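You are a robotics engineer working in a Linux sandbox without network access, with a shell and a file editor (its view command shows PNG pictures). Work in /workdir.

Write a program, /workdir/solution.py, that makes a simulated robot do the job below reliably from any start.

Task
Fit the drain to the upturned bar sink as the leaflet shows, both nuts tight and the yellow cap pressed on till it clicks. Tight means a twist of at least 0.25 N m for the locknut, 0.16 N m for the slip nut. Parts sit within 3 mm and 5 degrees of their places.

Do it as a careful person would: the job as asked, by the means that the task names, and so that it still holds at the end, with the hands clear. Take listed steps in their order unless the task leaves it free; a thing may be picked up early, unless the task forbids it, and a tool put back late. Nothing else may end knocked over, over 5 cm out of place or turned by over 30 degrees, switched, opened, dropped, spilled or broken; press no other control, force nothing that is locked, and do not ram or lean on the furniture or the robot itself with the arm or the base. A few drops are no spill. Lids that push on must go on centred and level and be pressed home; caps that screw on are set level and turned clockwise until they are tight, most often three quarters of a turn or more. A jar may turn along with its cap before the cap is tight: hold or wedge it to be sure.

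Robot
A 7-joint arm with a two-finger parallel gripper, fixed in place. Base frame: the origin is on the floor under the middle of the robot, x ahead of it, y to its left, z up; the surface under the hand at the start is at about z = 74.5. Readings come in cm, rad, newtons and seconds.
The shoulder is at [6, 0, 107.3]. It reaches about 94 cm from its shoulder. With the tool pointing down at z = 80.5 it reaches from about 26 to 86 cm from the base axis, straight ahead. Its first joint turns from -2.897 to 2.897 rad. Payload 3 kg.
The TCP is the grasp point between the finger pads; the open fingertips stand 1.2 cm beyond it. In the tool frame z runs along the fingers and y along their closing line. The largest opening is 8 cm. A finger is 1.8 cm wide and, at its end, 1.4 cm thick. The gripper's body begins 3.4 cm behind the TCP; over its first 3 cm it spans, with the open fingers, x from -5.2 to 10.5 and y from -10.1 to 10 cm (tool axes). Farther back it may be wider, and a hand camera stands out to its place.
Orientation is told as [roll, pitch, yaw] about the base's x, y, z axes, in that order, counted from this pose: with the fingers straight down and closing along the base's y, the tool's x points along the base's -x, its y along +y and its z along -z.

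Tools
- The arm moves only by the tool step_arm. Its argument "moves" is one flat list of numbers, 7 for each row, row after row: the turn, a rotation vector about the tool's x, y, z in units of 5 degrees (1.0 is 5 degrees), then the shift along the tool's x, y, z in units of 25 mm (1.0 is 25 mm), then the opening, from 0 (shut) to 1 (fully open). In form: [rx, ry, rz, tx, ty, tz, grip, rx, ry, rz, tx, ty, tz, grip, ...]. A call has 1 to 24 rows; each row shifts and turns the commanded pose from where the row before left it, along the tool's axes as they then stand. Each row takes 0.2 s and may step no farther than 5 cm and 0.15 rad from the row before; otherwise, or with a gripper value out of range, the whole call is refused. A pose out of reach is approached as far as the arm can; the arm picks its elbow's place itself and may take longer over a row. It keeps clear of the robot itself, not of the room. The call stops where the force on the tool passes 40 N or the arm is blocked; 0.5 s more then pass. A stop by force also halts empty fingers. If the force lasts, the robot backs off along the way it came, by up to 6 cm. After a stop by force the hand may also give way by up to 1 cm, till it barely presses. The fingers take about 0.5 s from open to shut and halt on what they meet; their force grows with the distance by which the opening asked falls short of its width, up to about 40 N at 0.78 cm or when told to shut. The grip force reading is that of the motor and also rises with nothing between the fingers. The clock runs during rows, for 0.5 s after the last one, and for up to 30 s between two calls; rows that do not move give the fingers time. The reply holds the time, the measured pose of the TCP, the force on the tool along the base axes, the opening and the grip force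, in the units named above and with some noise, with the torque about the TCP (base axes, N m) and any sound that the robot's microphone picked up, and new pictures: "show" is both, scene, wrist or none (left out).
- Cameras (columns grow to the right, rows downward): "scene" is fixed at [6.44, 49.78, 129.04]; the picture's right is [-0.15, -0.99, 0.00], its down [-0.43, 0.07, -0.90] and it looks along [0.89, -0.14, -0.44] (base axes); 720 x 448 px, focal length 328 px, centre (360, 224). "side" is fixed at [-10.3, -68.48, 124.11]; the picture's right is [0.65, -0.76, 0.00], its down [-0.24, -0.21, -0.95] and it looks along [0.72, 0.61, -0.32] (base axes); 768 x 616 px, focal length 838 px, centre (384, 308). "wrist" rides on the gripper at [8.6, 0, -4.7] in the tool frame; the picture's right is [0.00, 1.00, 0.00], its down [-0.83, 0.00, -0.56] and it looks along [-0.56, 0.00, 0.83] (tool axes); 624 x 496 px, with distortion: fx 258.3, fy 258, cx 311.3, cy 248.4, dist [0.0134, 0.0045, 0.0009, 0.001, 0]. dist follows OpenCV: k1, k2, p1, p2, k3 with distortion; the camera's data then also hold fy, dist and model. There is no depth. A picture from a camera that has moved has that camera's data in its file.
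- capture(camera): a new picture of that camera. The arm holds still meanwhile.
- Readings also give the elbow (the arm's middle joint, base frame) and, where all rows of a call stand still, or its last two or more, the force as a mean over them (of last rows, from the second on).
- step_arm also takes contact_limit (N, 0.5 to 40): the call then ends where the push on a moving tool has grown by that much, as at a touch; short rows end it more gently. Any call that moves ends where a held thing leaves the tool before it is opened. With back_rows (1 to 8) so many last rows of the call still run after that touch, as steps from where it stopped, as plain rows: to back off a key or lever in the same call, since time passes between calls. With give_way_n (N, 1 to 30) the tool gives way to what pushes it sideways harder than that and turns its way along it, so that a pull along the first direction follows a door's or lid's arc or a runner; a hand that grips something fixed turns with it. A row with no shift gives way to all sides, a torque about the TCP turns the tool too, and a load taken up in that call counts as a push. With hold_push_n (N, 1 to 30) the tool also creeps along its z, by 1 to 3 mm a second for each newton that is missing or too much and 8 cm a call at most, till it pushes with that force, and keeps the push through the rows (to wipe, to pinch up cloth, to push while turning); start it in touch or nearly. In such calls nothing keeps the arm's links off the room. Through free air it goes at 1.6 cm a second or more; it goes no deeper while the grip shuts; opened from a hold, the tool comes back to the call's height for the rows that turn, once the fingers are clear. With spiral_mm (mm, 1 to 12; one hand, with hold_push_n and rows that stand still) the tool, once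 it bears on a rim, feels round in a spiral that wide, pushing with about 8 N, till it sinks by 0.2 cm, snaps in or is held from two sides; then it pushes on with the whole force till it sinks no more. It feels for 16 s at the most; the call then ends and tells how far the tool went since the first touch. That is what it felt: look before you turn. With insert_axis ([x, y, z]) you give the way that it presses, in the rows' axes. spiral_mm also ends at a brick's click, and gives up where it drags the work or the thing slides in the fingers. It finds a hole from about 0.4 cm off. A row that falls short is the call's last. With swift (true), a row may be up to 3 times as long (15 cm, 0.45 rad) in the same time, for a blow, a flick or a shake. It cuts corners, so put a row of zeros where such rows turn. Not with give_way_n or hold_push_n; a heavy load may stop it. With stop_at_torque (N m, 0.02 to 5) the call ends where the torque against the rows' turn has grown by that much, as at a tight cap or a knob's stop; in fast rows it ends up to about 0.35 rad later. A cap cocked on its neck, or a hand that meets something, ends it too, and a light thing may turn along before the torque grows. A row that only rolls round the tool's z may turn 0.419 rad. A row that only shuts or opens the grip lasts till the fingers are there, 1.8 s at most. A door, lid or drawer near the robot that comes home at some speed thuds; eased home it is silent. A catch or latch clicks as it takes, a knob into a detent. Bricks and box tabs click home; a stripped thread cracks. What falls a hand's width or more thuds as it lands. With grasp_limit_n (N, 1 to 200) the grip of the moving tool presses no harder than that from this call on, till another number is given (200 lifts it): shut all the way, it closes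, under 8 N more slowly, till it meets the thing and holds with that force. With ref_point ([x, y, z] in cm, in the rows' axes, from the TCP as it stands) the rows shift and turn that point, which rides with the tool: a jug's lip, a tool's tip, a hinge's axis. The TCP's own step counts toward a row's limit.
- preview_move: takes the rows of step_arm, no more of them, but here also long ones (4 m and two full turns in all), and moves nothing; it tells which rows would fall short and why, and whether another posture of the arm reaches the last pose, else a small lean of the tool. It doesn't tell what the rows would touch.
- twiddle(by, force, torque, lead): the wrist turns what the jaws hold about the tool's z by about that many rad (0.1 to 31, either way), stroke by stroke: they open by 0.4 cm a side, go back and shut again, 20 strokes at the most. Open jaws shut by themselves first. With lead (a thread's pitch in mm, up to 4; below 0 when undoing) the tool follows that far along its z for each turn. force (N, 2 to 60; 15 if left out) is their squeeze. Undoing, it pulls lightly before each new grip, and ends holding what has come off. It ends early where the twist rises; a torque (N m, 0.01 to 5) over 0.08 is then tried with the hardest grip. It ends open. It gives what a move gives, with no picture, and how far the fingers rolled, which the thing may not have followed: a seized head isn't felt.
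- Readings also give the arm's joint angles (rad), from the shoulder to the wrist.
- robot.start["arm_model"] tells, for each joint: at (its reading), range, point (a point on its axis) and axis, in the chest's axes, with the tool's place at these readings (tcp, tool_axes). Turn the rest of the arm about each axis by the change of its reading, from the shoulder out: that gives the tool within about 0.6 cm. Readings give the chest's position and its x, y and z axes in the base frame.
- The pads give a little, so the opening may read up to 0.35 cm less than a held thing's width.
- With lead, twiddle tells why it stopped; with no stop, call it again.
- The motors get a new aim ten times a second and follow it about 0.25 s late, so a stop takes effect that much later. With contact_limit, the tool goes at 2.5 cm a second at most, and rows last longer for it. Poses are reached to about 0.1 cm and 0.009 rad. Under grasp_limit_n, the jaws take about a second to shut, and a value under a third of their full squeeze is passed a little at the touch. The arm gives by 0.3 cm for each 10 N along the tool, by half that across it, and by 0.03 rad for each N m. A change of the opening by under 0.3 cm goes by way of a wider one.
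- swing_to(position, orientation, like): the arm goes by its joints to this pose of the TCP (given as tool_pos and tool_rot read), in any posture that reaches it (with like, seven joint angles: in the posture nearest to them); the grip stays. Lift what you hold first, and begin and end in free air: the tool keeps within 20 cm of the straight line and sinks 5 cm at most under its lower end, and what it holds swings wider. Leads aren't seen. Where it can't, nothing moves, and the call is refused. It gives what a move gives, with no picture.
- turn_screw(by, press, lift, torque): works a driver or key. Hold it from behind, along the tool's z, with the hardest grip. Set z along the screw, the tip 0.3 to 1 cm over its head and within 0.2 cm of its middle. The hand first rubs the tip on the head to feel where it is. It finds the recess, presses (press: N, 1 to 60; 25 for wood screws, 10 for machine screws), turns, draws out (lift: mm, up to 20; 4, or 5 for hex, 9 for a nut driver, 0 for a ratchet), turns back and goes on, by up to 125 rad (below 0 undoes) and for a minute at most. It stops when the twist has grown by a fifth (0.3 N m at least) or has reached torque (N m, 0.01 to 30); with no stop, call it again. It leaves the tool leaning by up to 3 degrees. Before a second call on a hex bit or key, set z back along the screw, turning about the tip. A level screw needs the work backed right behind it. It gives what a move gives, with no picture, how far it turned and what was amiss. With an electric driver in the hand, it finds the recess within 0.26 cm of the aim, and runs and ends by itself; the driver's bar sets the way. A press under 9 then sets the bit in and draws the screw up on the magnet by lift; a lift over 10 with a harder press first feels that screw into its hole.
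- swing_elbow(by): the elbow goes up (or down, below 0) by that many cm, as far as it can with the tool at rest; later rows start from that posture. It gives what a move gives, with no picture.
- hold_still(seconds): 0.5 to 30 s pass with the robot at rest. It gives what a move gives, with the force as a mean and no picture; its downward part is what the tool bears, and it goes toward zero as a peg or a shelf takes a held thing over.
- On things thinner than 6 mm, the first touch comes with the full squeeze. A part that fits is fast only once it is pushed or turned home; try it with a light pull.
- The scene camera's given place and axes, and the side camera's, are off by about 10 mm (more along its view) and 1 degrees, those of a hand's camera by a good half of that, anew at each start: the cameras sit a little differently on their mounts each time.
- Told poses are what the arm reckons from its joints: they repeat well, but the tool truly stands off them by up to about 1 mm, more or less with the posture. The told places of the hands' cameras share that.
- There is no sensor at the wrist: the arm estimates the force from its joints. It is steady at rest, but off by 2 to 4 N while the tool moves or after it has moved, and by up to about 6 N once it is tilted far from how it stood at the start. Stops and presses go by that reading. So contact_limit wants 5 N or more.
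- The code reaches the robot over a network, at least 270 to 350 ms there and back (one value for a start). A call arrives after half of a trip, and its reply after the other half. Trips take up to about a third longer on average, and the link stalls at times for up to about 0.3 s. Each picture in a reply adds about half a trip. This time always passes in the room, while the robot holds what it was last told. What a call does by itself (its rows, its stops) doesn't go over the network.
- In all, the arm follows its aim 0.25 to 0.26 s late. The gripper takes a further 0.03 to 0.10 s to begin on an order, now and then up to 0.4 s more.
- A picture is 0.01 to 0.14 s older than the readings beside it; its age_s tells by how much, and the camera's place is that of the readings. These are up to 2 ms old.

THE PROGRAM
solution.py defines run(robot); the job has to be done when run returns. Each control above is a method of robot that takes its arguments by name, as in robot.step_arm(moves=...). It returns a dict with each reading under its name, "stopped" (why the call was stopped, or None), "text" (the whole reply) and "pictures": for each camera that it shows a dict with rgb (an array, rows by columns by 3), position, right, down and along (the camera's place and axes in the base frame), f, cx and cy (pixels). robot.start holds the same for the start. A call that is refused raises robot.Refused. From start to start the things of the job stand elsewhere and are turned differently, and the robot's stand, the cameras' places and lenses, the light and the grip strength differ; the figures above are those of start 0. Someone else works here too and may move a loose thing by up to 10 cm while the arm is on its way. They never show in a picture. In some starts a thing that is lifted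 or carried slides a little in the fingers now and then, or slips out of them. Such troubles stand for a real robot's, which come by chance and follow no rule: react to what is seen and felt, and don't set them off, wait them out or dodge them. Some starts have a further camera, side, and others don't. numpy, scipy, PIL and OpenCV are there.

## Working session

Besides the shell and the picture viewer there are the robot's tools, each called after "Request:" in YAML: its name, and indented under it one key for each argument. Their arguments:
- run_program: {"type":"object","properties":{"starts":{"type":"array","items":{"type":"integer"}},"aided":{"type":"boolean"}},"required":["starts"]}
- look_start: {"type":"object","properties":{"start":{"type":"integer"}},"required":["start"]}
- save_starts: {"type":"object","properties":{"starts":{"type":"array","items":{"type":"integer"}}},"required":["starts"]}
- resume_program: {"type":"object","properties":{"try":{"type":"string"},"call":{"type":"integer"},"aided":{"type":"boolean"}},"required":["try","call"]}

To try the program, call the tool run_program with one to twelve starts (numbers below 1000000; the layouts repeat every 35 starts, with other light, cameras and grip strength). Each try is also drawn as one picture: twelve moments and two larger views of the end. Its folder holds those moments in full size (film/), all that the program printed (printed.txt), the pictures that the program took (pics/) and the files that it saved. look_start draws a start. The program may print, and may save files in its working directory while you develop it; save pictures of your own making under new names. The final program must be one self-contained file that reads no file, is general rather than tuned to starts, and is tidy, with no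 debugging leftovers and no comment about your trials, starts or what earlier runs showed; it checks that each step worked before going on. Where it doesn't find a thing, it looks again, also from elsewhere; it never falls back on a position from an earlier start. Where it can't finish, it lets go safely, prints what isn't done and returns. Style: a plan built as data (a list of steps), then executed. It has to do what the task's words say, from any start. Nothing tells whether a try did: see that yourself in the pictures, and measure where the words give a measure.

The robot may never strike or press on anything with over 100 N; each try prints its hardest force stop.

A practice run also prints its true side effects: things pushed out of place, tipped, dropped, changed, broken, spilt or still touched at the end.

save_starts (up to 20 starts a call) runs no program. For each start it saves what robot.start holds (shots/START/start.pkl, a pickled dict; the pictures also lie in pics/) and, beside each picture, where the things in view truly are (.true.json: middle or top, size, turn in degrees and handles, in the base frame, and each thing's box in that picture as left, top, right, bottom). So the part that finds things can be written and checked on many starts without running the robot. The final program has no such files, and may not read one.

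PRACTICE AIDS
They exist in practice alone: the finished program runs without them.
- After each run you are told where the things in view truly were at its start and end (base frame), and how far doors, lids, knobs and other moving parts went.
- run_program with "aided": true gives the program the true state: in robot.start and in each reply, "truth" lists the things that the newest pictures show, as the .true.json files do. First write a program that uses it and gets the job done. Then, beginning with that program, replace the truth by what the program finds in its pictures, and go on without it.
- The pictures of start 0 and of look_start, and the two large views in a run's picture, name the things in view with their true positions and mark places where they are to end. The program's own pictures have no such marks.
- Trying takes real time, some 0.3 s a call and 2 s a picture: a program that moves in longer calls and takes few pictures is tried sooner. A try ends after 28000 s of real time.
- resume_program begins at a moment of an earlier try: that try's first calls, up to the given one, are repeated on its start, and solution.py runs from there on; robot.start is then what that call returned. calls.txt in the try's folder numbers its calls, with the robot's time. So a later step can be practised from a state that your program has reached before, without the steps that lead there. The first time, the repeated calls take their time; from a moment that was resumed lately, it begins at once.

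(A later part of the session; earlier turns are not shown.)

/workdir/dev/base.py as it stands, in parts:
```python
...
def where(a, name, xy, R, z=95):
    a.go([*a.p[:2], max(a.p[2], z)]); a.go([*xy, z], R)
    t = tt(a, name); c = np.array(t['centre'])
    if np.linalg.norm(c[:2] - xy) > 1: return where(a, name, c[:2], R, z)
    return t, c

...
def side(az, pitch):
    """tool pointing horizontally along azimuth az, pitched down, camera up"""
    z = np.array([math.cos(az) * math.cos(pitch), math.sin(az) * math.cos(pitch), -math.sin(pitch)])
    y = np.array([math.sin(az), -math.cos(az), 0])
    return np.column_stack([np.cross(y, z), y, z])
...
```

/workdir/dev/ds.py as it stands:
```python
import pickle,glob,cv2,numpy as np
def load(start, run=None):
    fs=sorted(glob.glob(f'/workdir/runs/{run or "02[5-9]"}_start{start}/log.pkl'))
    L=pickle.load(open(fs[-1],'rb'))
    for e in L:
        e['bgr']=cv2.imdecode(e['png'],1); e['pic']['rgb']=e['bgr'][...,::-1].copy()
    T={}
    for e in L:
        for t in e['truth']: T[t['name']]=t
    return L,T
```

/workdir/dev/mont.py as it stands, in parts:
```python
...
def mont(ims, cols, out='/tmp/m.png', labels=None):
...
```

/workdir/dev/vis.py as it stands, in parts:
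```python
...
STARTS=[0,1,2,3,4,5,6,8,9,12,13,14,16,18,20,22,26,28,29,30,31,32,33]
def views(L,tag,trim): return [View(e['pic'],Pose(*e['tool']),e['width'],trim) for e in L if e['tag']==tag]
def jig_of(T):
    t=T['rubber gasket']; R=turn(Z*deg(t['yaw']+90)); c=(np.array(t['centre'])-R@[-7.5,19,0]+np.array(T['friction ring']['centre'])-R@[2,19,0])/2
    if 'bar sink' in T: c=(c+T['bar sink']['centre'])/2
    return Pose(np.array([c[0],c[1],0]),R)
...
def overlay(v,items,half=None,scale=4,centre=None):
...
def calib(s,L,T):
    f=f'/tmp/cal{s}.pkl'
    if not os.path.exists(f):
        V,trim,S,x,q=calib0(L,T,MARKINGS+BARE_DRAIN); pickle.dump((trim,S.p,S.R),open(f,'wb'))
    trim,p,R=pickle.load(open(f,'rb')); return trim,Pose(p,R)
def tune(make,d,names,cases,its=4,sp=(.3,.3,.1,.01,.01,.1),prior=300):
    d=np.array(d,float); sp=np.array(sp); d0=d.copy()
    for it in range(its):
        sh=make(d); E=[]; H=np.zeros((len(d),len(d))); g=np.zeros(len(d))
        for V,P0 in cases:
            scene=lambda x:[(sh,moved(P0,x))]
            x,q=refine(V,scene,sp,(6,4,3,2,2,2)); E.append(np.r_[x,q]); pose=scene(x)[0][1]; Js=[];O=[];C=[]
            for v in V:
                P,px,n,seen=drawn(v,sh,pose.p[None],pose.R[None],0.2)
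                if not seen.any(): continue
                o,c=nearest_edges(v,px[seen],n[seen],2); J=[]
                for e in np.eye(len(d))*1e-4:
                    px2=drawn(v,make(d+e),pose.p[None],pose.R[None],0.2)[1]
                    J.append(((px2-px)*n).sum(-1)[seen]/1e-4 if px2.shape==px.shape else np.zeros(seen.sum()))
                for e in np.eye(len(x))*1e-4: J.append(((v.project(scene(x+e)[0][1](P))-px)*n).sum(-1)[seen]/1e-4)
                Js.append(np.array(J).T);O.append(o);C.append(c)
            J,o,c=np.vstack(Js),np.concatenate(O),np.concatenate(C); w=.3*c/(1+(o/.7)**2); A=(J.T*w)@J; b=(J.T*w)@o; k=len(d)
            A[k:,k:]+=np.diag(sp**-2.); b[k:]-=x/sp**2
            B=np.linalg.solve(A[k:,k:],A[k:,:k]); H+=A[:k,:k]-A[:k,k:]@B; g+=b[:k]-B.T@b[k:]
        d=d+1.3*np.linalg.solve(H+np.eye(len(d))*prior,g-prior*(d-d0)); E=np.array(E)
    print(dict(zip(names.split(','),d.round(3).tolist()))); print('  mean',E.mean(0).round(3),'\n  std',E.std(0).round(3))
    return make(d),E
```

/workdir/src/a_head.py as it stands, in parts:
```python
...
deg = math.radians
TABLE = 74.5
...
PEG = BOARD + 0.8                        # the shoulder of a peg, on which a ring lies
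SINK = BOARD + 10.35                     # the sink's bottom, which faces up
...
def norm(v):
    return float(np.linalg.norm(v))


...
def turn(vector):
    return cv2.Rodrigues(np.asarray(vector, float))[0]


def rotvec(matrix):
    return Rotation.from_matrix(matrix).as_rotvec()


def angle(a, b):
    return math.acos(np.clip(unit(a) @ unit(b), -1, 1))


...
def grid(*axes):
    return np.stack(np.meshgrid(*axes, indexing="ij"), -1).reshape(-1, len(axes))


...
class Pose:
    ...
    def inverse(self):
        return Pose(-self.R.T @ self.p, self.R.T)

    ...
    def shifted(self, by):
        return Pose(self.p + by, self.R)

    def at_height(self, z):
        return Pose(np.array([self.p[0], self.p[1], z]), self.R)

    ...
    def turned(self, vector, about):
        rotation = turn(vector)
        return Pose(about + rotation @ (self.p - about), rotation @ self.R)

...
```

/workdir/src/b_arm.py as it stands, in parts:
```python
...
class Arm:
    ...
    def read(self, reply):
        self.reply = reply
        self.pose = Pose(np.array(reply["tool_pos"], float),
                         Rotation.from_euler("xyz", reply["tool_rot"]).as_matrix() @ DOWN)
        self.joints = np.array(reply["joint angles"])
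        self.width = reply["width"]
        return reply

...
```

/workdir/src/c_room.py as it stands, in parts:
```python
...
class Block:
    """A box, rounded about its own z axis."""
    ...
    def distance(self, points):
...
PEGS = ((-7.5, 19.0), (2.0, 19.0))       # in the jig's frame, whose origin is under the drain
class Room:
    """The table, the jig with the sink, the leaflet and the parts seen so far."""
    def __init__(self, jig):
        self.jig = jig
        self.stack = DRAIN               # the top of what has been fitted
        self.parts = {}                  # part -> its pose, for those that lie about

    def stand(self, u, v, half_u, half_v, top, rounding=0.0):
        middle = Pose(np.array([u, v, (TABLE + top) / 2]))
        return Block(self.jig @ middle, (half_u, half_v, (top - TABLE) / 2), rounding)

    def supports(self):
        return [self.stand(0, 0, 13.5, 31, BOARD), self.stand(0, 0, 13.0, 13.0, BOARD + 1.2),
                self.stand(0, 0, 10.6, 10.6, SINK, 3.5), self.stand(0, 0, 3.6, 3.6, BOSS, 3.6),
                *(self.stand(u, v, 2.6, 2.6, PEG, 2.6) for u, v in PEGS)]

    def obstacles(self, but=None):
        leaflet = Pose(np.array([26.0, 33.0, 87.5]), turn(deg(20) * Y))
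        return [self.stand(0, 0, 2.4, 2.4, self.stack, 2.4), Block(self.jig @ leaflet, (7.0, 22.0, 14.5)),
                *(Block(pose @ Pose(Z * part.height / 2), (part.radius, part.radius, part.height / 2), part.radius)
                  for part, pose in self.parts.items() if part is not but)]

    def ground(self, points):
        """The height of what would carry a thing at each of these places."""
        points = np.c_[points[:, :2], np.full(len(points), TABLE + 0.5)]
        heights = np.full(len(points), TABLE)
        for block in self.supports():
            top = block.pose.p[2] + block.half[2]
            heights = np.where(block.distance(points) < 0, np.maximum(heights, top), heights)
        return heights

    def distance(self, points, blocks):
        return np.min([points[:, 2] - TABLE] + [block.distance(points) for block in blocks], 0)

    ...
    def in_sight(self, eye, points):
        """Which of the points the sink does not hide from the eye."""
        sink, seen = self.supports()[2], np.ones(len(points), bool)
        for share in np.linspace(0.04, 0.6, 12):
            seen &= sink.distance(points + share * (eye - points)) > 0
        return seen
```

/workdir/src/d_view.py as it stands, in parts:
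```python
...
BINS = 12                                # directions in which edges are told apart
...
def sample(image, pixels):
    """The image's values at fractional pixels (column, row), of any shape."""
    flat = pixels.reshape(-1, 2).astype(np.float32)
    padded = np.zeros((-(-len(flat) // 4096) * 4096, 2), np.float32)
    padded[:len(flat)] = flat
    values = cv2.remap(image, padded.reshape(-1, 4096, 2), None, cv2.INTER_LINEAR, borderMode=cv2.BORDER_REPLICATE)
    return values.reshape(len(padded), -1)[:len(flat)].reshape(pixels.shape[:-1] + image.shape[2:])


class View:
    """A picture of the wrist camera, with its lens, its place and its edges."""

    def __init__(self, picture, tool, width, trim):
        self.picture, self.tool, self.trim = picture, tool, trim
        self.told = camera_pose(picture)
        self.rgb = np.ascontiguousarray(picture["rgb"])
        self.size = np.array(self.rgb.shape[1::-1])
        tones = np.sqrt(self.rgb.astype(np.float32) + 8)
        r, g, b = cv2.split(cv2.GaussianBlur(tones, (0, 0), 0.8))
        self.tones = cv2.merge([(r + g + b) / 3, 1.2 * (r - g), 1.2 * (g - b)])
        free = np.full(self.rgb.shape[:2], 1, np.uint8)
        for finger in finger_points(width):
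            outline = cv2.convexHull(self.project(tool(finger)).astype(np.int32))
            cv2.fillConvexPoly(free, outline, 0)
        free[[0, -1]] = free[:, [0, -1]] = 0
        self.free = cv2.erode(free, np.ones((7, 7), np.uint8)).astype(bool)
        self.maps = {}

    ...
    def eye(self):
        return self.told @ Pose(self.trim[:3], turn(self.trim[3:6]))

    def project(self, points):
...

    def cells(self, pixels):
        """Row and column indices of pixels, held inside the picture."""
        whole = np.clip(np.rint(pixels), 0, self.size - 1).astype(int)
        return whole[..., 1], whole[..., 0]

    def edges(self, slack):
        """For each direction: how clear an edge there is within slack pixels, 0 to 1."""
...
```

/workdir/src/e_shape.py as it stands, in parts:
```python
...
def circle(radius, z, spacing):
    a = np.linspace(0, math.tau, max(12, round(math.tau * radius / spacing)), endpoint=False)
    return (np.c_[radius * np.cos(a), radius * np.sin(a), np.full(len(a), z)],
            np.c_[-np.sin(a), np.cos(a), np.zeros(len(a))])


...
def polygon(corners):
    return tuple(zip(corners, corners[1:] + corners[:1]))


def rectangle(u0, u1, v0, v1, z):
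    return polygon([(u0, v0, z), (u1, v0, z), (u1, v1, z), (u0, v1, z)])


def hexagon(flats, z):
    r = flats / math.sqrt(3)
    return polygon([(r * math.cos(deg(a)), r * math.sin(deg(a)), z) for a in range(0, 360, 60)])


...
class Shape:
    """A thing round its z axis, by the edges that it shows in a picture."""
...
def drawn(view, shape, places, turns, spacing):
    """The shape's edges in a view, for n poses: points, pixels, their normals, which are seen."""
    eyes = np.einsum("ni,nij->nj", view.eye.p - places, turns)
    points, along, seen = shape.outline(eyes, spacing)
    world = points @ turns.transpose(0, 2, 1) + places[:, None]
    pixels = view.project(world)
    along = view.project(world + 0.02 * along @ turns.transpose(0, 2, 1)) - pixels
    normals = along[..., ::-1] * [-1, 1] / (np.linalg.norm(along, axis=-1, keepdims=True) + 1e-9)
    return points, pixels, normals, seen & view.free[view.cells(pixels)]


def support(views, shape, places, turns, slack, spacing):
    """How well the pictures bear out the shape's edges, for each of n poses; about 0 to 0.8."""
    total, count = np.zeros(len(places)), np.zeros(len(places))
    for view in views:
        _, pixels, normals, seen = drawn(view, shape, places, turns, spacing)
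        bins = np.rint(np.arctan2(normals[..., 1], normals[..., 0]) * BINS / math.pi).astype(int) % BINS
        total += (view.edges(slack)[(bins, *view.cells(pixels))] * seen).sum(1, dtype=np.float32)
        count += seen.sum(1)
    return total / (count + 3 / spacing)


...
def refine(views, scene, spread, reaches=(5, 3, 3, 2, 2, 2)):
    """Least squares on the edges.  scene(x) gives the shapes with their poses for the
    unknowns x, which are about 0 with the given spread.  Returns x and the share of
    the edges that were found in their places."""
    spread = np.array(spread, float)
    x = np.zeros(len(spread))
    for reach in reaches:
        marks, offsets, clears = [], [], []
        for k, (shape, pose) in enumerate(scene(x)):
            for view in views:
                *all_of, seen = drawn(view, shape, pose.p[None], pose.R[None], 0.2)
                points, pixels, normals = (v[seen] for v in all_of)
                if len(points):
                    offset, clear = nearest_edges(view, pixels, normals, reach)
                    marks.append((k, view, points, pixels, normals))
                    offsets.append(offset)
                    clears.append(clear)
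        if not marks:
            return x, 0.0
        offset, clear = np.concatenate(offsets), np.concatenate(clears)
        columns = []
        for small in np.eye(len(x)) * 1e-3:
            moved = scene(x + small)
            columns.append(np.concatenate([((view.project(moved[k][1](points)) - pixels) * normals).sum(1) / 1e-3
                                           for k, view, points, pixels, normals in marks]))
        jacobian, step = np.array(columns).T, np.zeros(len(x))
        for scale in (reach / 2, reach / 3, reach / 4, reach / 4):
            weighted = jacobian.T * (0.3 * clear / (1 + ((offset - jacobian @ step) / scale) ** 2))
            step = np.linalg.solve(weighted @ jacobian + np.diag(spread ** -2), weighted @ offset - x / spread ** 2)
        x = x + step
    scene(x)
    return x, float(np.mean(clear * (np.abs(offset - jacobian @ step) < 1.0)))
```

```bash
cd /workdir; cat > src/f_parts.py <<'E'


# ---------------------------------------------------------------- the things of the job

@dataclass(frozen=True, eq=False)
class Part:
    """A part as it stands the right way up, with its origin in the middle of its foot."""
    name: str
    shape: Shape
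    radius: float
    height: float
    core: tuple                          # a circle inside its material: radius, height
    tint: tuple                          # its hues (see View), and how far they may be off
    width: float = 0.0                   # between the fingers
    grip_height: float = 0.0             # of the TCP over its foot
    force: float = 0.0
    either_way_up: bool = False
    flats: bool = False

    @property
    def middle(self):
        return Z * self.height / 2


def ring(inner, outer, height):
    return Shape(rims=((inner, height), (outer, height)))


# The sink, from the middle of its bottom: two pads, the label and the foot of the boss.
MARKINGS = Shape(rims=((3.87, 0.0),),
                 lines=(rectangle(-5.0, 5.0, 4.6, 7.0, 0.06) + rectangle(-5.0, 5.0, -7.0, -4.6, 0.06)
                        + rectangle(-6.71, -4.89, -3.51, 3.51, 0.03)))
BARE_DRAIN = Shape(rims=((1.27, 3.86), (1.83, 3.97), (1.92, 2.45), (2.33, 2.3), (2.33, 0.53)),
                   walls=((1.92, 2.45, 3.7), (2.33, 0.53, 2.3)),
                   solids=((1.27, 1.92, 2.2, 3.86), (1.27, 2.33, 0.0, 2.3)))
PEG_TOPS = Shape(lines=sum((polygon([tuple(p) for p in circle(2.2, PEG + 0.15 - SINK, 1.1)[0] + [u, v, 0]])
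                            for u, v in PEGS), ()))
SINK_IN_JIG = Part("sink", MARKINGS + BARE_DRAIN + PEG_TOPS, 10.0, 0.0, (5.8, 0.0),
                   ((0.02, 0.0, 0.0), (0.15, 0.2, 2.0)))

GASKET = Part("rubber gasket", ring(2.4, 2.91, 0.3), 2.9, 0.3, (2.64, 0.15),
              ((0.04, 0.01, -0.8), (0.2, 0.2, 0.45)), width=0.57, force=15, either_way_up=True)
FRICTION_RING = Part("friction ring", ring(2.4, 2.93, 0.2), 2.9, 0.2, (2.66, 0.1),
                     ((0.64, 0.15, -0.2), (0.28, 0.25, 1.0)), width=5.8, grip_height=0.8, force=10,
                     either_way_up=True)
LOCKNUT = Part("locknut",
               Shape(rims=((2.38, 1.0), (2.38, 0.0)), lines=hexagon(5.71, 1.0) + hexagon(5.71, 0.0),
                     solids=((2.38, 2.95, 0.0, 1.0),)),
               3.2, 1.0, (2.62, 0.5), ((0.05, 0.07, 0.0), (0.16, 0.24, 1.2)),
               width=5.68, grip_height=1.35, force=20, either_way_up=True, flats=True)
WASHER = Part("flanged washer",
              Shape(rims=((1.06, 1.17), (1.29, 1.17), (1.38, 0.4), (1.68, 0.12), (1.09, 0.0)),
                    walls=((1.36, 0.45, 1.1),), solids=((1.07, 1.36, 0.0, 1.17), (1.07, 1.66, 0.0, 0.25))),
              1.66, 1.15, (1.22, 0.55), ((-0.35, -0.43, -0.4), (0.3, 0.3, 1.2)),
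              width=2.67, grip_height=1.5, force=10)
TAILPIECE = Part("tailpiece",
                 Shape(rims=((1.41, 8.46), (1.55, 8.46), (1.88, 0.16)), walls=((1.57, 0.25, 8.4),),
                       solids=((1.41, 1.56, 0.0, 8.46),)),
                 1.85, 8.5, (1.5, 4.2), ((0.15, 0.2, -0.3), (0.5, 0.6, 3.0)),
                 width=3.15, grip_height=6.8, force=15)
SLIP_NUT = Part("slip nut",
                Shape(rims=((1.61, 1.8), (2.26, 1.8), (2.42, 0.05), (2.0, 0.0)), walls=((2.42, 0.05, 1.65),),
                      solids=((1.61, 2.3, 1.5, 1.8), (2.0, 2.4, 0.0, 1.65))),
                2.4, 1.8, (2.05, 1.4), ((0.04, 0.06, 0.2), (0.13, 0.17, 0.7)),
                width=4.75, grip_height=1.6, force=10)
CAP = Part("yellow cap",
           Shape(rims=((1.93, 1.6), (1.92, 0.0), (1.6, 0.0)), walls=((1.92, 0.0, 1.6),),
                 solids=((0.0, 1.92, 1.4, 1.6), (1.6, 1.92, 0.0, 1.6))),
           1.93, 1.7, (1.4, 1.1), ((0.15, 0.95, 0.0), (0.25, 0.42, 1.2)),
           width=3.8, grip_height=1.5, force=30)
PARTS = (GASKET, FRICTION_RING, LOCKNUT, WASHER, TAILPIECE, SLIP_NUT, CAP)
E
cat > src/g_find.py <<'E'


# ---------------------------------------------------------------- finding things in pictures

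def likeness(views, part, places, turns):
    """How like the part's colour the pictures are where it would be, for n poses; 0 to 1."""
    total, count = np.zeros(len(places)), np.zeros(len(places))
    core = circle(*part.core, part.core[0] / 2)[0]
    for view in views:
        some = view.sees(places + turns @ part.middle)
        pixels = view.project(core @ turns[some].transpose(0, 2, 1) + places[some, None])
        off = (((sample(view.hues, pixels) - part.tint[0]) / part.tint[1]) ** 2).sum(-1)
        free = view.free[view.cells(pixels)]
        total[some] += (free / (1 + off ** 2)).sum(1)
        count[some] += free.sum(1)
    return total / np.maximum(count, 1)


def merit(views, part, places, turns, slack, spacing):
    """Edges and colour together, for n poses."""
    scores = np.zeros(len(places))
    for first in range(0, len(places), 3000):
        colour = likeness(views, part, places[first:first + 3000], turns[first:first + 3000])
        some = first + np.flatnonzero(colour > 0.12)
        scores[some] = (support(views, part.shape, places[some], turns[some], slack, spacing)
                        * (0.4 + 0.6 * colour[some - first]))
    return scores


def peaks(places, scores, count, apart):
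    """Indices of the best scores that lie apart."""
    scores, best = scores.copy(), []
    while len(best) < count and len(scores) and scores.max() > 0.03:
        best.append(scores.argmax())
        scores[np.linalg.norm(places - places[best[-1]], axis=1) < apart] = 0
    return best


def varied(part, pose, x):
    """The pose shifted by x[:3], and turned by x[3:] about the part's own axes and middle."""
    return pose.turned(pose.R @ x[3:], pose(part.middle)).shifted(x[:3])


def home_in(views, part, pose, spread, slacks=(4, 3, 2, 2, 1)):
    """Draw poses round the guess, and narrow down on the best of them."""
    random = np.random.default_rng(0)
    mean, root = np.zeros(6), np.diag(spread)
    for slack in slacks:
        x = mean + random.standard_normal((400, 6)) @ root.T
        x[0] = mean
        turns = pose.R @ Rotation.from_rotvec(x[:, 3:]).as_matrix()
        places = pose(part.middle) + x[:, :3] - turns @ part.middle
        best = x[np.argsort(-merit(views, part, places, turns, slack, part.radius / 4))[:20]]
        mean = best[:8].mean(0)
        root = np.linalg.cholesky(np.cov(best.T) + np.diag((0.08 * np.array(spread)) ** 2 + 1e-9))
    return varied(part, pose, mean)


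@dataclass(frozen=True)
class Fit:
    pose: Pose
    quality: float                       # the share of the edges found, less for a wrong colour
    evidence: float                      # edges found against edges missed


def fit(views, part, guess, spread=(0.3, 0.3, 0.3, 0.15, 0.15, 0.15), reaches=(4, 3, 2, 2, 2)):
    x, found = refine(views, lambda x: [(part.shape, varied(part, guess, x))], spread, reaches)
    pose = varied(part, guess, x)
    colour = likeness(views, part, pose.p[None], pose.R[None])[0]
    quality = found.sum() / (len(found) + 4) * min(1, 0.3 + 1.2 * colour)
    return Fit(pose, quality, float((found - 0.45).sum()))


def upended(part, pose):
    return pose.turned(pose.R[:, 0] * math.pi, pose(part.middle))


def fit_widely(views, part, guess, spread):
    """The best fit near the guess, with the part either way up."""
    guesses = [guess] if part.either_way_up else [guess, upended(part, guess)]
    fits = [fit(views, part, start) for rough in guesses
            for start in (rough, home_in(views, part, rough, spread))]
    return max(fits, key=lambda one: one.evidence * one.quality)


def lowered(room, part, spots, attitude):
    """The height of the part's middle when it is let down, so turned, over each spot."""
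    hull = np.vstack([circle(part.radius, z, 0.5)[0] for z in (0, part.height)]) - part.middle
    hull = hull @ attitude.T
    return (room.ground(spots[:, None] + hull[:, :2]) - hull[:, 2]).max(1)


def resting_poses(room, part, spots, attitude):
    """Places and turns of the part lying at the spots, flat or leaning on a step."""
    heights, turns = lowered(room, part, spots, attitude), np.tile(attitude, (len(spots), 1, 1))
    astride = np.flatnonzero(heights - room.ground(spots) > (heights - room.ground(spots)).min() + 0.2)
    if part.height < part.radius:
        for tilt, way in grid(np.radians([8, 15, 22, 29, 36, 43]), np.radians(np.arange(0, 360, 45))):
            leaning = turn(room.jig.R @ [math.cos(way), math.sin(way), 0] * tilt) @ attitude
            lower = lowered(room, part, spots[astride], leaning)
            better = lower < heights[astride]
            heights[astride[better]], turns[astride[better]] = lower[better], leaning
    return np.c_[spots, heights] - turns @ part.middle, turns


def attitudes(part, fallen):
    """How the part may lie: the right way up, or else on its head or its side."""
    if not fallen:
        return [turn(Z * deg(a)) for a in ((0, 20, 40) if part.flats else (0,))]
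    sides = [turn(Z * deg(a)) @ turn(X * math.pi / 2) for a in range(0, 180, 15)]
    return ([] if part.either_way_up else [turn(X * math.pi)]) + (sides if part.height > 0.5 else [])


def candidates(views, room, part, spots, fallen):
    """Fits of the part at the most likely of the spots, best first."""
    poses = [resting_poses(room, part, spots, attitude) for attitude in attitudes(part, fallen)]
    if not poses or not len(spots):
        return []
    places, turns = (np.concatenate(column) for column in zip(*poses))
    scores = merit(views, part, places, turns, 3, part.radius / 4)
    spread = (0.4, 0.4, 0.25, *[0.3 / max(part.radius, part.height / 2)] * 2, 0.2 * part.flats)
    fits = [fit_widely(views, part, Pose(places[k], turns[k]), spread)
            for k in peaks(places + turns @ part.middle, scores, 3, 2.5)]
    return sorted(fits, key=lambda one: -one.quality)


def spot_sink(view):
    """The best fit of the sink in its jig to one picture, or None."""
    spots = np.unique(grid(np.arange(20, 95, 0.7), np.arange(-70, 95, 0.7), [SINK]), axis=0)
    level = np.tile(np.eye(3), (len(spots), 1, 1))
    grey = likeness([view], SINK_IN_JIG, spots, level) > 0.5
    spots, level = spots[grey], level[grey]
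    spots = spots[peaks(spots, support([view], MARKINGS_ROUND, spots, level, 2, 0.6), 25, 1.0)]
    if not len(spots):
        return None
    yaws = np.array([turn(Z * deg(a)) for a in range(0, 360, 4)])
    places, turns = np.repeat(spots, len(yaws), 0), np.tile(yaws, (len(spots), 1, 1))
    best = merit([view], SINK_IN_JIG, places, turns, 3, 0.8).argmax()
    return fit([view], SINK_IN_JIG, Pose(places[best], turns[best]), (0.5, 0.5, 0.5, 0.005, 0.005, 0.05))
E
python3 - <<'E'
s=open('/workdir/src/e_shape.py').read()
s=s.replace('''    for view in views:
        _, pixels, normals, seen = drawn(view, shape, places, turns, spacing)
        bins = np.rint(np.arctan2(normals[..., 1], normals[..., 0]) * BINS / math.pi).astype(int) % BINS
        total += (view.edges(slack)[(bins, *view.cells(pixels))] * seen).sum(1, dtype=np.float32)
        count += seen.sum(1)
''','''    for view in views:
        some = view.sees(places)
        _, pixels, normals, seen = drawn(view, shape, places[some], turns[some], spacing)
        bins = np.rint(np.arctan2(normals[..., 1], normals[..., 0]) * BINS / math.pi).astype(int) % BINS
        total[some] += (view.edges(slack)[(bins, *view.cells(pixels))] * seen).sum(1, dtype=np.float32)
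        count[some] += seen.sum(1)
''')
s=s.replace("Returns x and the share of\n    the edges that were found in their places.","Returns x and, for each bit\n    of edge, how clearly it was found in its place.")
s=s.replace("return x, 0.0","return x, np.zeros(0)").replace("return x, float(np.mean(clear * (np.abs(offset - jacobian @ step) < 1.0)))","return x, clear * (np.abs(offset - jacobian @ step) < 1.0)")
s=s.replace("seen & view.free[view.cells(pixels)]\n","seen & view.free[view.cells(pixels)]\n")
s=s.replace("""                points, pixels, normals = (v[seen] for v in all_of)
                if len(points):""","""                points, pixels, normals = (v[seen] for v in all_of)
                if len(points) and view.sees(pose.p[None])[0]:""")
open('/workdir/src/e_shape.py','w').write(s)
s=open('/workdir/src/d_view.py').read()
s=s.replace("def __init__(self, picture, tool, width, trim):\n        self.picture, self.tool, self.trim = picture, tool, trim","def __init__(self, picture, tool, width, trim, room=None):\n        self.picture, self.tool, self.trim, self.room = picture, tool, trim, room")
s=s.replace("""        tones = np.sqrt(self.rgb.astype(np.float32) + 8)
        r, g, b = cv2.split(cv2.GaussianBlur(tones, (0, 0), 0.8))
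        self.tones = cv2.merge([(r + g + b) / 3, 1.2 * (r - g), 1.2 * (g - b)])
""","""        r, g, b = cv2.split(cv2.GaussianBlur(np.sqrt(self.rgb.astype(np.float32) + 8), (0, 0), 0.8))
        grey = (r + g + b) / 3
        self.tones = cv2.merge([grey, 1.2 * (r - g), 1.2 * (g - b)])
        self.hues = 2 * np.log(cv2.merge([r / g, g / b, grey / np.median(grey)]))
""")
s=s.replace('''    def cells(self, pixels):''','''    def sees(self, points):
        """Which points lie in or about the picture, near enough and not behind the sink."""
        seen = ((np.abs(self.project(points) - self.size / 2) < self.size / 2 + 20).all(-1)
                & (np.linalg.norm(points - self.eye.p, axis=-1) < (48 if self.room else 70)))
        if self.room:
            seen[seen] = self.room.in_sight(self.eye.p, points[seen] + 0.5 * Z)
        return seen

    def cells(self, pixels):''')
s=s.replace("    flat = pixels.reshape(-1, 2).astype(np.float32)\n    padded = np.zeros((-(-len(flat) // 4096) * 4096, 2), np.float32)","    flat = pixels.reshape(-1, 2)\n    padded = np.zeros(((len(flat) // 1024 + 1) * 1024, 2), np.float32)").replace("padded.reshape(-1, 4096, 2)","padded.reshape(-1, 1024, 2)")
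open('/workdir/src/d_view.py','w').write(s)
s=open('/workdir/src/c_room.py').read()
i=s.index("    def ground(self"); j=s.index("    def distance(self, points, blocks)")
s=s[:i]+'''    def ground(self, spots):
        """The height of what would carry a thing at each of these places (x, y)."""
        cells = ((spots - self.jig.p[:2]) @ self.jig.R[:2, :2] + 35) / 0.1
        return self.heights[tuple(np.moveaxis(np.clip(cells, 0, 699).astype(int), -1, 0))]

'''+s[j:]
s=s.replace("""        self.parts = {}                  # part -> its pose, for those that lie about
""","""        self.parts = {}                  # part -> its pose, for those that lie about
        cells = jig(grid(*[np.arange(-34.95, 35, 0.1)] * 2, [TABLE + 0.5]))
        tops = [np.where(block.distance(cells) < 0, block.pose.p[2] + block.half[2], TABLE)
                for block in self.supports()]
        self.heights = np.max(tops, 0).reshape(700, 700)
""")
s=s.replace("""        sink, seen = self.supports()[2], np.ones(len(points), bool)
        for share in np.linspace(0.04, 0.6, 12):
            seen &= sink.distance(points + share * (eye - points)) > 0
        return seen""","""        ray = points + np.linspace(0.04, 0.6, 12)[:, None, None] * (eye - points)
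        return (ray[..., 2] > self.ground(ray[..., :2]) - 1.5).all(0)""")
s=s.replace("""leaflet = Pose(np.array([26.0, 33.0, 87.5]), turn(deg(20) * Y))""","""leaflet = Pose(np.array([26.0, 30.0, 87.5]), turn(deg(20) * Y))""").replace("(7.0, 22.0, 14.5)","(7.0, 29.0, 14.5)")
s=s.replace("Block(pose @ Pose(Z * part.height / 2)","Block(pose @ Pose(part.middle)")
open('/workdir/src/c_room.py','w').write(s)
s=open('/workdir/src/f_parts.py').read()
s=s.replace("PEG_TOPS = Shape(","MARKINGS_ROUND = BARE_DRAIN + Shape(rims=MARKINGS.rims)\nPEG_TOPS = Shape(")
open('/workdir/src/f_parts.py','w').write(s)
s=open('/workdir/dev/vis.py').read()
s=s.replace("def views(L,tag,trim): return [View(e['pic'],Pose(*e['tool']),e['width'],trim) for","def views(L,tag,trim,room=None): return [View(e['pic'],Pose(*e['tool']),e['width'],trim,room) for")
s=s.replace("E.append(np.r_[x,q])","E.append(np.r_[x,q.mean()])")
s+='''
import time
NAMES={p:p.name.replace('yellow','test') for p in PARTS}
'''
open('/workdir/dev/vis.py','w').write(s)
E
cat > /tmp/t.py <<'E'
exec(open('/workdir/dev/vis.py').read())
for s in STARTS:
    L,T=load(s); J=jig_of(T); out=[]; t0=time.time()
    for v in views(L,'wide',np.zeros(6)):
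        f=spot_sink(v)
        if f: out.append('%.2f/%3.0f %s %4.0f'%(f.quality,f.evidence,(f.pose.p-J.at_height(SINK).p).round(1),math.degrees(rotvec(f.pose.R@J.R.T)[2])))
        else: out.append('none')
    print(s,' | '.join(out),'%.1fs'%(time.time()-t0))
E
python3 /tmp/t.py
```

```text
0 0.38/-54 [-16.3  83.6   0.1]   80 | 0.83/313 [-0.2  0.2  0.2]   -0 | 0.85/322 [-0.7 -0.2  0.3]   -1 1.3s
1 0.76/251 [ 0.6  0.1 -0.2]   -0 | 0.37/-12 [ 18.4 -14.4  -0.2]  -78 | 0.83/311 [ 0.5 -0.2 -0. ]   -0 1.1s
2 0.86/336 [-0.  -0.3 -0.4]   -0 | 0.40/-12 [  6.  -20.    0.1] -166 | 0.85/328 [ 0.2 -0.2 -0.4]   -0 1.2s
3 0.86/332 [-0.6  0.4  0.1]    0 | 0.36/ -7 [ 18.3 -13.3  -0. ]  -67 | 0.78/272 [-0.1  0.9 -0.2]    0 1.1s
4 0.89/357 [-0.   0.3  0.1]   -0 | 0.87/340 [0.3 0.4 0.3]    0 | 0.42/ -6 [-16.5   9.    0.4]  -81 1.0s
5 0.86/334 [-0.   0.2 -0.3]   -0 | 0.87/341 [ 0.3 -0.   0. ]   -0 | 0.40/-15 [-16.2   8.    0.1]  -79 1.1s
6 0.65/161 [1.2 1.5 0. ]    0 | 0.37/-25 [ 37.8 -49.9   0.2]   96 | 0.79/274 [0.3 1.5 0.2]   -0 1.0s
8 0.87/342 [-0.2  0.7 -0.5]    0 | 0.39/ -6 [  -9.2 -119.4   -0.2]   42 | 0.79/276 [ 0.3  0.3 -0.5]   -0 1.1s
9 0.81/291 [-0.4  0.5  0.1]   -0 | 0.35/ -6 [ -4.4 -17.5  -0.1]  -75 | 0.77/258 [ 0.2  0.7 -0. ]    0 1.0s
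12 0.32/-94 [ 4.1 49.1 -0.2] -101 | 0.80/286 [ 0.3 -0.1 -0.3]    1 | 0.83/306 [ 0.4  0.2 -0.1]    0 1.3s
13 0.85/322 [ 0.5 -0.4  0.7]    0 | 0.88/348 [ 0.  -0.5  0.9]    0 | 0.37/-35 [ 3.6 60.1  0.1]    1 0.9s
14 0.31/-97 [ 4.1 49.2  0.1]  -94 | 0.82/298 [0.3 0.8 0.3]   -0 | 0.77/263 [-0.2  0.6 -0. ]    0 1.2s
16 0.87/249 [-0.4  0.1 -0.1]   -1 | 0.41/-11 [ 53.5 -54.3  -0. ]   73 | 0.90/362 [-0.5 -0.5 -0.3]   -0 1.1s
18 0.90/369 [ 0.8 -0.4  0.4]    1 | 0.40/-16 [ 39.9 -46.7   0.3]  120 | 0.89/361 [ 0.1 -1.  -0.2]    1 0.9s
20 0.84/319 [-0.4  0.2  0.2]   -0 | 0.37/-20 [ 42.6 -55.8   0.1]  -99 | 0.87/339 [-0.   0.7  0.5]   -0 1.0s
22 0.88/346 [-0.9  0.7  0.2]    1 | 0.46/  7 [ 41.  -49.8   0.2]  -87 | 0.89/355 [-0.9  0.2  0.3]    1 1.1s
26 0.27/-79 [ 0.7 17.8 -0.1]   59 | 0.83/308 [ 0.2 -0.3 -0.6]   -0 | 0.87/342 [ 0.1 -0.3 -0.4]   -0 1.1s
28 0.88/352 [ 0.1  0.1 -0. ]    0 | 0.86/336 [0.3 0.1 0.1]   -0 | 0.37/-44 [ 4.9 22.1  0.1]  115 1.7s
29 0.87/337 [0.5 0.3 0.6]    1 | 0.87/346 [0.2 0.1 0.3]    1 | 0.36/-64 [-13.8  87.    0. ]  152 1.3s
30 0.90/368 [-0.1  0.  -0.6]   -0 | 0.31/ -5 [-2.260e+01 -1.068e+02 -1.000e-01]   40 | 0.92/385 [-0.4  0.2 -0.7]    0 0.8s
31 0.52/ 20 [12.1 20.5  0.1] -175 | 0.82/298 [ 0.2 -0.2 -0.4]    0 | 0.86/331 [ 0.1 -0.  -0. ]   -0 1.1s
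32 0.42/ -9 [-13.4   8.8  -0.4]  -91 | 0.87/340 [0.1 0.1 0.2]    0 | 0.91/375 [0.  0.1 0.1]    0 0.9s
33 0.90/370 [ 0.4 -0.3 -0.7]   -1 | 0.34/-35 [ 46.  -52.8  -0.2] -129 | 0.87/339 [ 0.5 -0.3 -0.5]   -1 1.1s
```

```bash
cd /workdir; cat > dev/ev1.py <<'E'
exec(open('/workdir/dev/vis.py').read())
for s in map(int,sys.argv[1:]):
    L,T=load(s); trim,S=calib(s,L,T); room=Room(S.at_height(0)); V=views(L,'survey',trim,room); t0=time.time()
    spots=room.jig(grid(np.arange(-28,24,.6),np.arange(-44,44,.6),[0]))[:,:2]; out=[]
    for part in (FRICTION_RING,WASHER,CAP,GASKET,SLIP_NUT,LOCKNUT,TAILPIECE):
        free=room.ground(spots)<80
        for p,pose in room.parts.items(): free&=np.linalg.norm(spots-pose(p.middle)[:2],axis=1)>p.radius+part.radius-1
        t=T.get(NAMES[part]); C=candidates(V,room,part,spots[free],False)
        if t and t['tilt']>60: C=sorted(C+candidates(V,room,part,spots[free],True),key=lambda f:-f.quality)
        if not t or not C: out.append('--'); continue
        e=[norm(f.pose(part.middle)-t['centre']) for f in C]; room.parts[part]=C[0].pose
        k=int(np.argmin(e)); tilt=math.degrees(angle(C[k].pose.axis,Z)); wrong=[f.quality for f,d in zip(C,e) if d>2]
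        o='%s %.2f/%.2f'%(part.name[:4],C[k].quality,max(wrong+[0]))+('' if e[0]<.35 else ' E%.1f(k%d %.1f)'%(e[0],k,e[k]))+(' T%.0f!%d'%(tilt,t['tilt']) if abs(tilt-t['tilt'])>6 else '')
        out.append(o)
    print(s,' | '.join(out),'%.0fs'%(time.time()-t0),flush=True)
E
export OMP_NUM_THREADS=1 OPENBLAS_NUM_THREADS=1; python3 dev/ev1.py 0 1 2 3 4 5 6 8 9 12 13 > /tmp/a & python3 dev/ev1.py 14 16 18 20 22 26 28 29 30 31 32 33 > /tmp/b; wait; cat /tmp/a /tmp/b
```

```text
0 fric 0.82/0.17 | flan 0.65/0.00 | yell 0.95/0.33 | rubb 0.85/0.49 | slip 0.85/0.32 | lock 0.86/0.38 | tail 0.79/0.44 13s
1 fric 0.81/0.19 | flan 0.58/0.00 | yell 0.93/0.28 | rubb 0.81/0.45 | slip 0.81/0.41 | lock 0.80/0.47 | tail 0.67/0.62 23s
2 fric 0.87/0.17 | flan 0.73/0.00 | yell 0.94/0.47 | rubb 0.82/0.37 | slip 0.82/0.38 | lock 0.84/0.38 | tail 0.73/0.48 14s
3 fric 0.87/0.19 | flan 0.62/0.00 | yell 0.93/0.28 | rubb 0.89/0.44 | slip 0.88/0.37 | lock 0.73/0.43 | tail 0.68/0.42 13s
4 fric 0.83/0.16 | flan 0.58/0.00 T156!0 | yell 0.92/0.26 | rubb 0.83/0.50 | slip 0.88/0.60 | lock 0.81/0.42 | tail 0.73/0.40 13s
5 fric 0.86/0.20 | flan 0.74/0.00 | yell 0.94/0.38 | rubb 0.86/0.48 | slip 0.84/0.39 | lock 0.88/0.48 | tail 0.59/0.45 13s
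6 fric 0.86/0.17 | flan 0.64/0.14 | yell 0.87/0.29 | rubb 0.87/0.41 | slip 0.74/0.37 | lock 0.89/0.42 | tail 0.65/0.39 14s
8 fric 0.88/0.21 | flan 0.66/0.14 | yell 0.93/0.34 | rubb 0.86/0.47 | slip 0.88/0.33 | lock 0.83/0.46 | tail 0.78/0.61 13s
9 fric 0.88/0.19 | flan 0.55/0.15 | yell 0.90/0.35 | rubb 0.87/0.40 | slip 0.77/0.77 E9.5(k0 9.5) | lock 0.74/0.39 | tail 0.56/0.54 13s
12 fric 0.87/0.16 | flan 0.68/0.00 | yell 0.93/0.29 | rubb 0.90/0.46 | slip 0.85/0.37 | lock 0.79/0.65 | tail 0.63/0.42 15s
13 fric 0.84/0.20 | flan 0.66/0.00 | yell 0.89/0.27 | rubb 0.91/0.43 | slip 0.83/0.57 | lock 0.86/0.38 | tail 0.66/0.34 14s
14 fric 0.87/0.12 | flan 0.52/0.12 T6!0 | yell 0.88/0.21 | rubb 0.88/0.48 | slip 0.82/0.31 | lock 0.74/0.36 | tail 0.68/0.33 13s
16 fric 0.85/0.20 | flan 0.63/0.10 | yell 0.95/0.45 | rubb 0.83/0.32 | slip 0.88/0.32 | lock 0.86/0.39 | tail 0.70/0.68 13s
18 fric 0.85/0.22 | flan 0.72/0.10 E0.6(k0 0.6) T169!0 | yell 0.93/0.28 | rubb 0.87/0.38 | slip 0.88/0.44 | lock 0.85/0.43 | tail 0.66/0.56 12s
20 fric 0.85/0.24 | flan 0.64/0.00 | yell 0.96/0.38 | rubb 0.80/0.40 | slip 0.89/0.33 | lock 0.79/0.38 | tail 0.70/0.51 13s
22 fric 0.86/0.13 | flan 0.65/0.12 E1.0(k1 0.1) | yell 0.86/0.38 | rubb 0.86/0.54 | slip 0.86/0.47 | lock 0.82/0.42 | tail 0.70/0.51 13s
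26 fric 0.88/0.19 | flan 0.68/0.13 | yell 0.88/0.37 | rubb 0.87/0.41 | slip 0.85/0.35 | lock 0.81/0.37 | tail 0.64/0.46 13s
28 fric 0.89/0.21 | flan 0.62/0.24 | yell 0.96/0.40 | rubb 0.91/0.51 | slip 0.85/0.51 | lock 0.86/0.46 | tail 0.74/0.55 13s
29 fric 0.87/0.21 | flan 0.71/0.13 | yell 0.87/0.27 | rubb 0.82/0.34 | slip 0.84/0.51 | lock 0.83/0.51 | tail 0.86/0.56 13s
30 fric 0.86/0.24 | flan 0.64/0.00 | yell 0.77/0.43 | rubb 0.70/0.24 | slip 0.83/0.23 | lock 0.71/0.30 | tail 0.77/0.44 13s
31 fric 0.87/0.18 | flan 0.65/0.10 | yell 0.95/0.36 | rubb 0.86/0.51 | slip 0.83/0.53 | lock 0.83/0.50 | tail 0.62/0.64 E63.6(k1 0.1) 23s
32 fric 0.86/0.40 | flan 0.61/0.00 E1.0(k1 0.0) | yell 0.83/0.30 | rubb 0.88/0.32 | slip 0.83/0.30 | lock 0.83/0.42 | tail 0.67/0.43 14s
33 fric 0.91/0.21 | flan 0.65/0.00 | yell 0.92/0.35 | rubb 0.77/0.52 | slip 0.89/0.54 | lock 0.87/0.51 | tail 0.76/0.49 12s
```

```bash
cd /workdir; cat > dev/ev1.py <<'E'
exec(open('/workdir/dev/vis.py').read())
for s in map(int,sys.argv[1:]):
    L,T=load(s); trim,S=calib(s,L,T); room=Room(S.at_height(0)); V=views(L,'survey',trim,room); t0=time.time()
    spots=room.jig(grid(np.arange(-28,24,.6),np.arange(-44,44,.6),[0]))[:,:2]; out=[]
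    for part in (FRICTION_RING,WASHER,CAP,GASKET,SLIP_NUT,LOCKNUT,TAILPIECE):
        free=room.ground(spots)<80
        for p,pose in room.parts.items(): free&=np.linalg.norm(spots-pose(p.middle)[:2],axis=1)>p.radius+part.radius-1
        t=T.get(NAMES[part]); C=candidates(V,room,part,spots[free],False)
        if t and t['tilt']>60: C=sorted(C+candidates(V,room,part,spots[free],True),key=lambda f:-f.quality)
        if not t or not C: out.append('--'); continue
        e=[norm(f.pose(part.middle)-t['centre']) for f in C]; room.parts[part]=C[0].pose; o=part.name[:4]
        k=int(np.argmin(e))
        if part is TAILPIECE: o+=' '+' '.join(('*' if d<2 else '')+'%.2f/%.0f'%(f.quality,f.evidence)+('' if d<2 else str((room.jig.inverse(f.pose(part.middle))).round().astype(int).tolist()).replace(' ','')) for f,d in list(zip(C,e))[:3])
        W=views(L,NAMES[part],trim,room)[:2]
        if e[k]<2 and len(W)==2:
            g=C[0].pose if e[0]<2 else C[k].pose
            f=fit_widely(W,part,g,(0.4, 0.4, 0.3, *[0.4 / max(part.radius, part.height / 2)] * 2, 0.2 * part.flats))
            d=norm(f.pose(part.middle)-t['centre']); tilt=math.degrees(angle(f.pose.axis,Z))
            o+=' %.2f'%f.quality+(' E%.2f'%d if d>.17 else '')+(' T%.0f!%d'%(tilt,t['tilt']) if abs(tilt-t['tilt'])>2.5 else '')
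        out.append(o)
    print(s,' | '.join(out),flush=True)
E
export OMP_NUM_THREADS=1 OPENBLAS_NUM_THREADS=1; python3 dev/ev1.py 0 1 2 3 4 5 6 8 9 12 13 > /tmp/a & python3 dev/ev1.py 14 16 18 20 22 26 28 29 30 31 32 33 > /tmp/b; wait; cat /tmp/a /tmp/b
```

```text
0 fric 0.92 | flan 0.76 | yell 0.95 | rubb 0.80 | slip 0.88 | lock 0.84 | tail *0.79/128 0.44/1[18,27,79] 0.35/-14[19,33,79] 0.65
1 fric 0.90 | flan 0.73 | yell 0.91 E0.23 | rubb 0.81 | slip 0.80 | lock 0.76 | tail *0.67/90 0.62/36[20,31,75] 0.60/31[20,23,76] 0.68 E0.17
2 fric 0.92 | flan 0.81 | yell 0.95 | rubb 0.79 | slip 0.73 E0.46 | lock 0.85 | tail *0.73/114 0.48/7[19,33,78] 0.44/1[19,26,79] 0.79
3 fric 0.90 | flan 0.79 | yell 0.95 | rubb 0.79 | slip 0.83 | lock 0.82 | tail *0.68/134 0.42/-2[20,25,79] 0.35/-13[20,31,78] 0.74
4 fric 0.92 | flan 0.80 | yell 0.95 | rubb 0.78 | slip 0.89 | lock 0.83 | tail *0.73/106 0.40/-6[20,35,78] 0.39/-15[-2,-33,78] 0.75
5 fric 0.92 | flan 0.86 | yell 0.91 | rubb 0.78 | slip 0.83 | lock 0.85 | tail *0.59/50 0.45/1[19,37,79] 0.35/-14[19,29,79] 0.77
6 fric 0.78 | flan 0.37 | yell 0.93 | rubb 0.63 E0.20 | slip 0.76 | lock 0.74 | tail *0.65/133 0.39/-13[6,-33,79] 0.32/-35[0,-33,81] 0.68
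8 fric 0.92 | flan 0.85 | yell 0.91 | rubb 0.77 | slip | lock 0.84 | tail *0.78/110 0.61/20[24,35,79] 0.37/-10[19,28,78] 0.58
9 fric 0.79 | flan 0.78 | yell 0.90 | rubb 0.68 | slip | lock 0.80 | tail *0.56/60 0.54/20[23,35,79] 0.47/4[18,31,78] 0.70
12 fric 0.79 | flan 0.66 T32!35 | yell 0.93 T29!26 | rubb 0.75 | slip 0.80 | lock 0.75 | tail *0.63/106 0.42/-2[18,26,79] *0.40/-19 0.70
13 fric 0.90 | flan 0.72 | yell 0.95 | rubb 0.78 | slip 0.86 | lock 0.85 | tail *0.66/127 0.34/-15[19,34,78] 0.00/0[24,14,79] 0.80
14 fric 0.80 | flan 0.80 | yell 0.94 | rubb 0.70 | slip 0.77 | lock 0.80 | tail *0.68/95 0.33/-17[21,36,78] 0.31/-33[2,-33,80] 0.72
16 fric 0.92 | flan 0.76 E0.19 | yell 0.92 E0.19 | rubb 0.81 | slip 0.86 | lock 0.85 | tail *0.70/124 0.68/24[23,38,79] 0.58/12[24,41,79] 0.67
18 fric 0.95 | flan 0.81 | yell 0.95 | rubb 0.81 | slip 0.89 | lock 0.75 | tail *0.66/123 0.56/18[20,30,78] 0.45/2[19,18,79] 0.75
20 fric | flan | yell 0.96 | rubb | slip | lock | tail *0.70/130 0.51/11[19,32,78] 0.48/6[19,20,79]
22 fric 0.92 | flan 0.82 | yell 0.87 | rubb 0.77 | slip 0.85 | lock 0.86 | tail *0.70/164 0.51/14[18,30,78] 0.47/4[19,19,78] 0.85
26 fric 0.95 | flan 0.78 | yell 0.92 | rubb 0.82 | slip 0.85 | lock 0.86 | tail *0.64/116 0.46/3[18,27,78] 0.36/-11[18,32,78] 0.72
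28 fric 0.96 | flan 0.84 | yell 0.96 | rubb 0.82 | slip 0.86 | lock 0.85 | tail *0.74/148 0.55/21[18,28,78] 0.49/7[18,25,78] 0.78
29 fric 0.96 | flan 0.78 | yell 0.88 | rubb 0.81 | slip 0.87 | lock 0.85 | tail *0.86/165 0.56/18[20,25,78] 0.56/23[21,31,78] 0.76
30 fric 0.94 | flan 0.78 | yell 0.95 | rubb 0.74 | slip 0.86 | lock 0.74 | tail *0.77/110 0.44/-0[18,28,79] 0.34/-14[18,35,78] 0.82 E0.22
31 fric 0.94 | flan 0.82 | yell 0.94 | rubb 0.80 | slip 0.86 | lock 0.86 | tail 0.64/40[19,33,77] *0.62/91 0.58/21[23,40,76] 0.63
32 fric 0.86 | flan 0.81 | yell 0.92 | rubb 0.79 | slip 0.85 | lock 0.85 E0.18 | tail *0.67/126 0.43/-1[18,25,78] 0.38/-8[20,35,77] 0.80
33 fric 0.95 | flan 0.83 | yell 0.96 | rubb 0.81 | slip 0.91 | lock 0.76 | tail *0.76/123 0.49/8[19,13,78] 0.38/-8[19,27,79] 0.70
```

```bash
cd /workdir
cat > /tmp/t.py <<'E'
exec(open('/workdir/dev/vis.py').read())
ims=[]
for s,part in ((6,WASHER),(2,SLIP_NUT),(12,WASHER),(1,TAILPIECE)):
    L,T=load(s); trim,S=calib(s,L,T); room=Room(S.at_height(0)); t=T[NAMES[part]]
    print(s,t,[ (x['centre']) for e in L for x in e['truth'] if x['name']==NAMES[part]][::6])
    C=candidates(views(L,'survey',trim,room),room,part,grid(np.arange(-2,2,.6),np.arange(-2,2,.6))+t['centre'][:2],t['tilt']>60)
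    W=views(L,NAMES[part],trim,room); f=fit_widely(W[:2],part,C[0].pose,(0.4, 0.4, 0.3, *[0.4 / max(part.radius, part.height / 2)] * 2, 0))
    print(f.pose(part.middle),f.pose.axis,f.quality,f.evidence)
    ims+=[cv2.resize(overlay(v,[(part.shape,f.pose)],80 if part is TAILPIECE else 50,4,f.pose(part.middle)),(290,290)) for v in W]
mont(ims,6)
E
python3 /tmp/t.py
```

```text
6 {'name': 'flanged washer', 'centre': [56.9, 32.2, 76.0], 'size': [3.3, 3.3, 1.2], 'yaw': -114.0, 'tilt': 40, 'foot_top_z': [74.2, 77.8]} [[56.9, 32.2, 76.0], [56.9, 32.2, 76.0], [56.9, 32.2, 76.0], [56.9, 32.2, 76.0], [56.9, 32.2, 76.0], [56.9, 32.2, 76.0]]
[56.89096424 32.25782284 76.05174751] [-0.44553666 -0.43197262  0.78415352] 0.37067258102174433 9.596710205078125
2 {'name': 'slip nut', 'centre': [82.9, 31.0, 75.4], 'size': [4.8, 4.8, 1.8], 'yaw': 138.0, 'tilt': 0, 'foot_top_z': [74.5, 76.3]} [[82.9, 31.0, 75.4], [82.9, 31.0, 75.4], [82.9, 31.0, 75.4], [82.9, 31.0, 75.4], [82.9, 31.0, 75.4], [82.9, 31.0, 75.4]]
[83.00395703 31.06251437 75.85829213] [ 0.00719332 -0.00113499  0.99997348] 0.7125024 66.90060424804688
12 {'name': 'flanged washer', 'centre': [52.8, -23.9, 75.9], 'size': [3.3, 3.3, 1.2], 'yaw': -100.0, 'tilt': 35, 'foot_top_z': [74.3, 77.5]} [[52.8, -23.9, 75.9], [52.8, -23.9, 75.9], [52.8, -23.9, 75.9], [52.8, -23.9, 75.9], [52.8, -23.9, 75.9], [52.8, -23.9, 75.9]]
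[ 52.78794388 -23.96725889  75.7865361 ] [-0.53515207 -0.01385299  0.84464215] 0.6580524 63.38350296020508
1 {'name': 'tailpiece', 'centre': [81.2, 25.0, 76.2], 'size': [3.7, 3.7, 8.5], 'yaw': -139.0, 'tilt': 92, 'foot_top_z': [73.5, 78.9]} [[81.2, 25.0, 76.2], [81.2, 25.0, 76.2], [81.2, 25.0, 76.2], [81.2, 25.0, 76.2], [81.2, 25.0, 76.2], [81.2, 25.0, 76.2]]
[81.29897053 24.93263877 76.07749141] [ 0.66642653 -0.74393919 -0.04929657] 0.6835235 78.39570617675781
```

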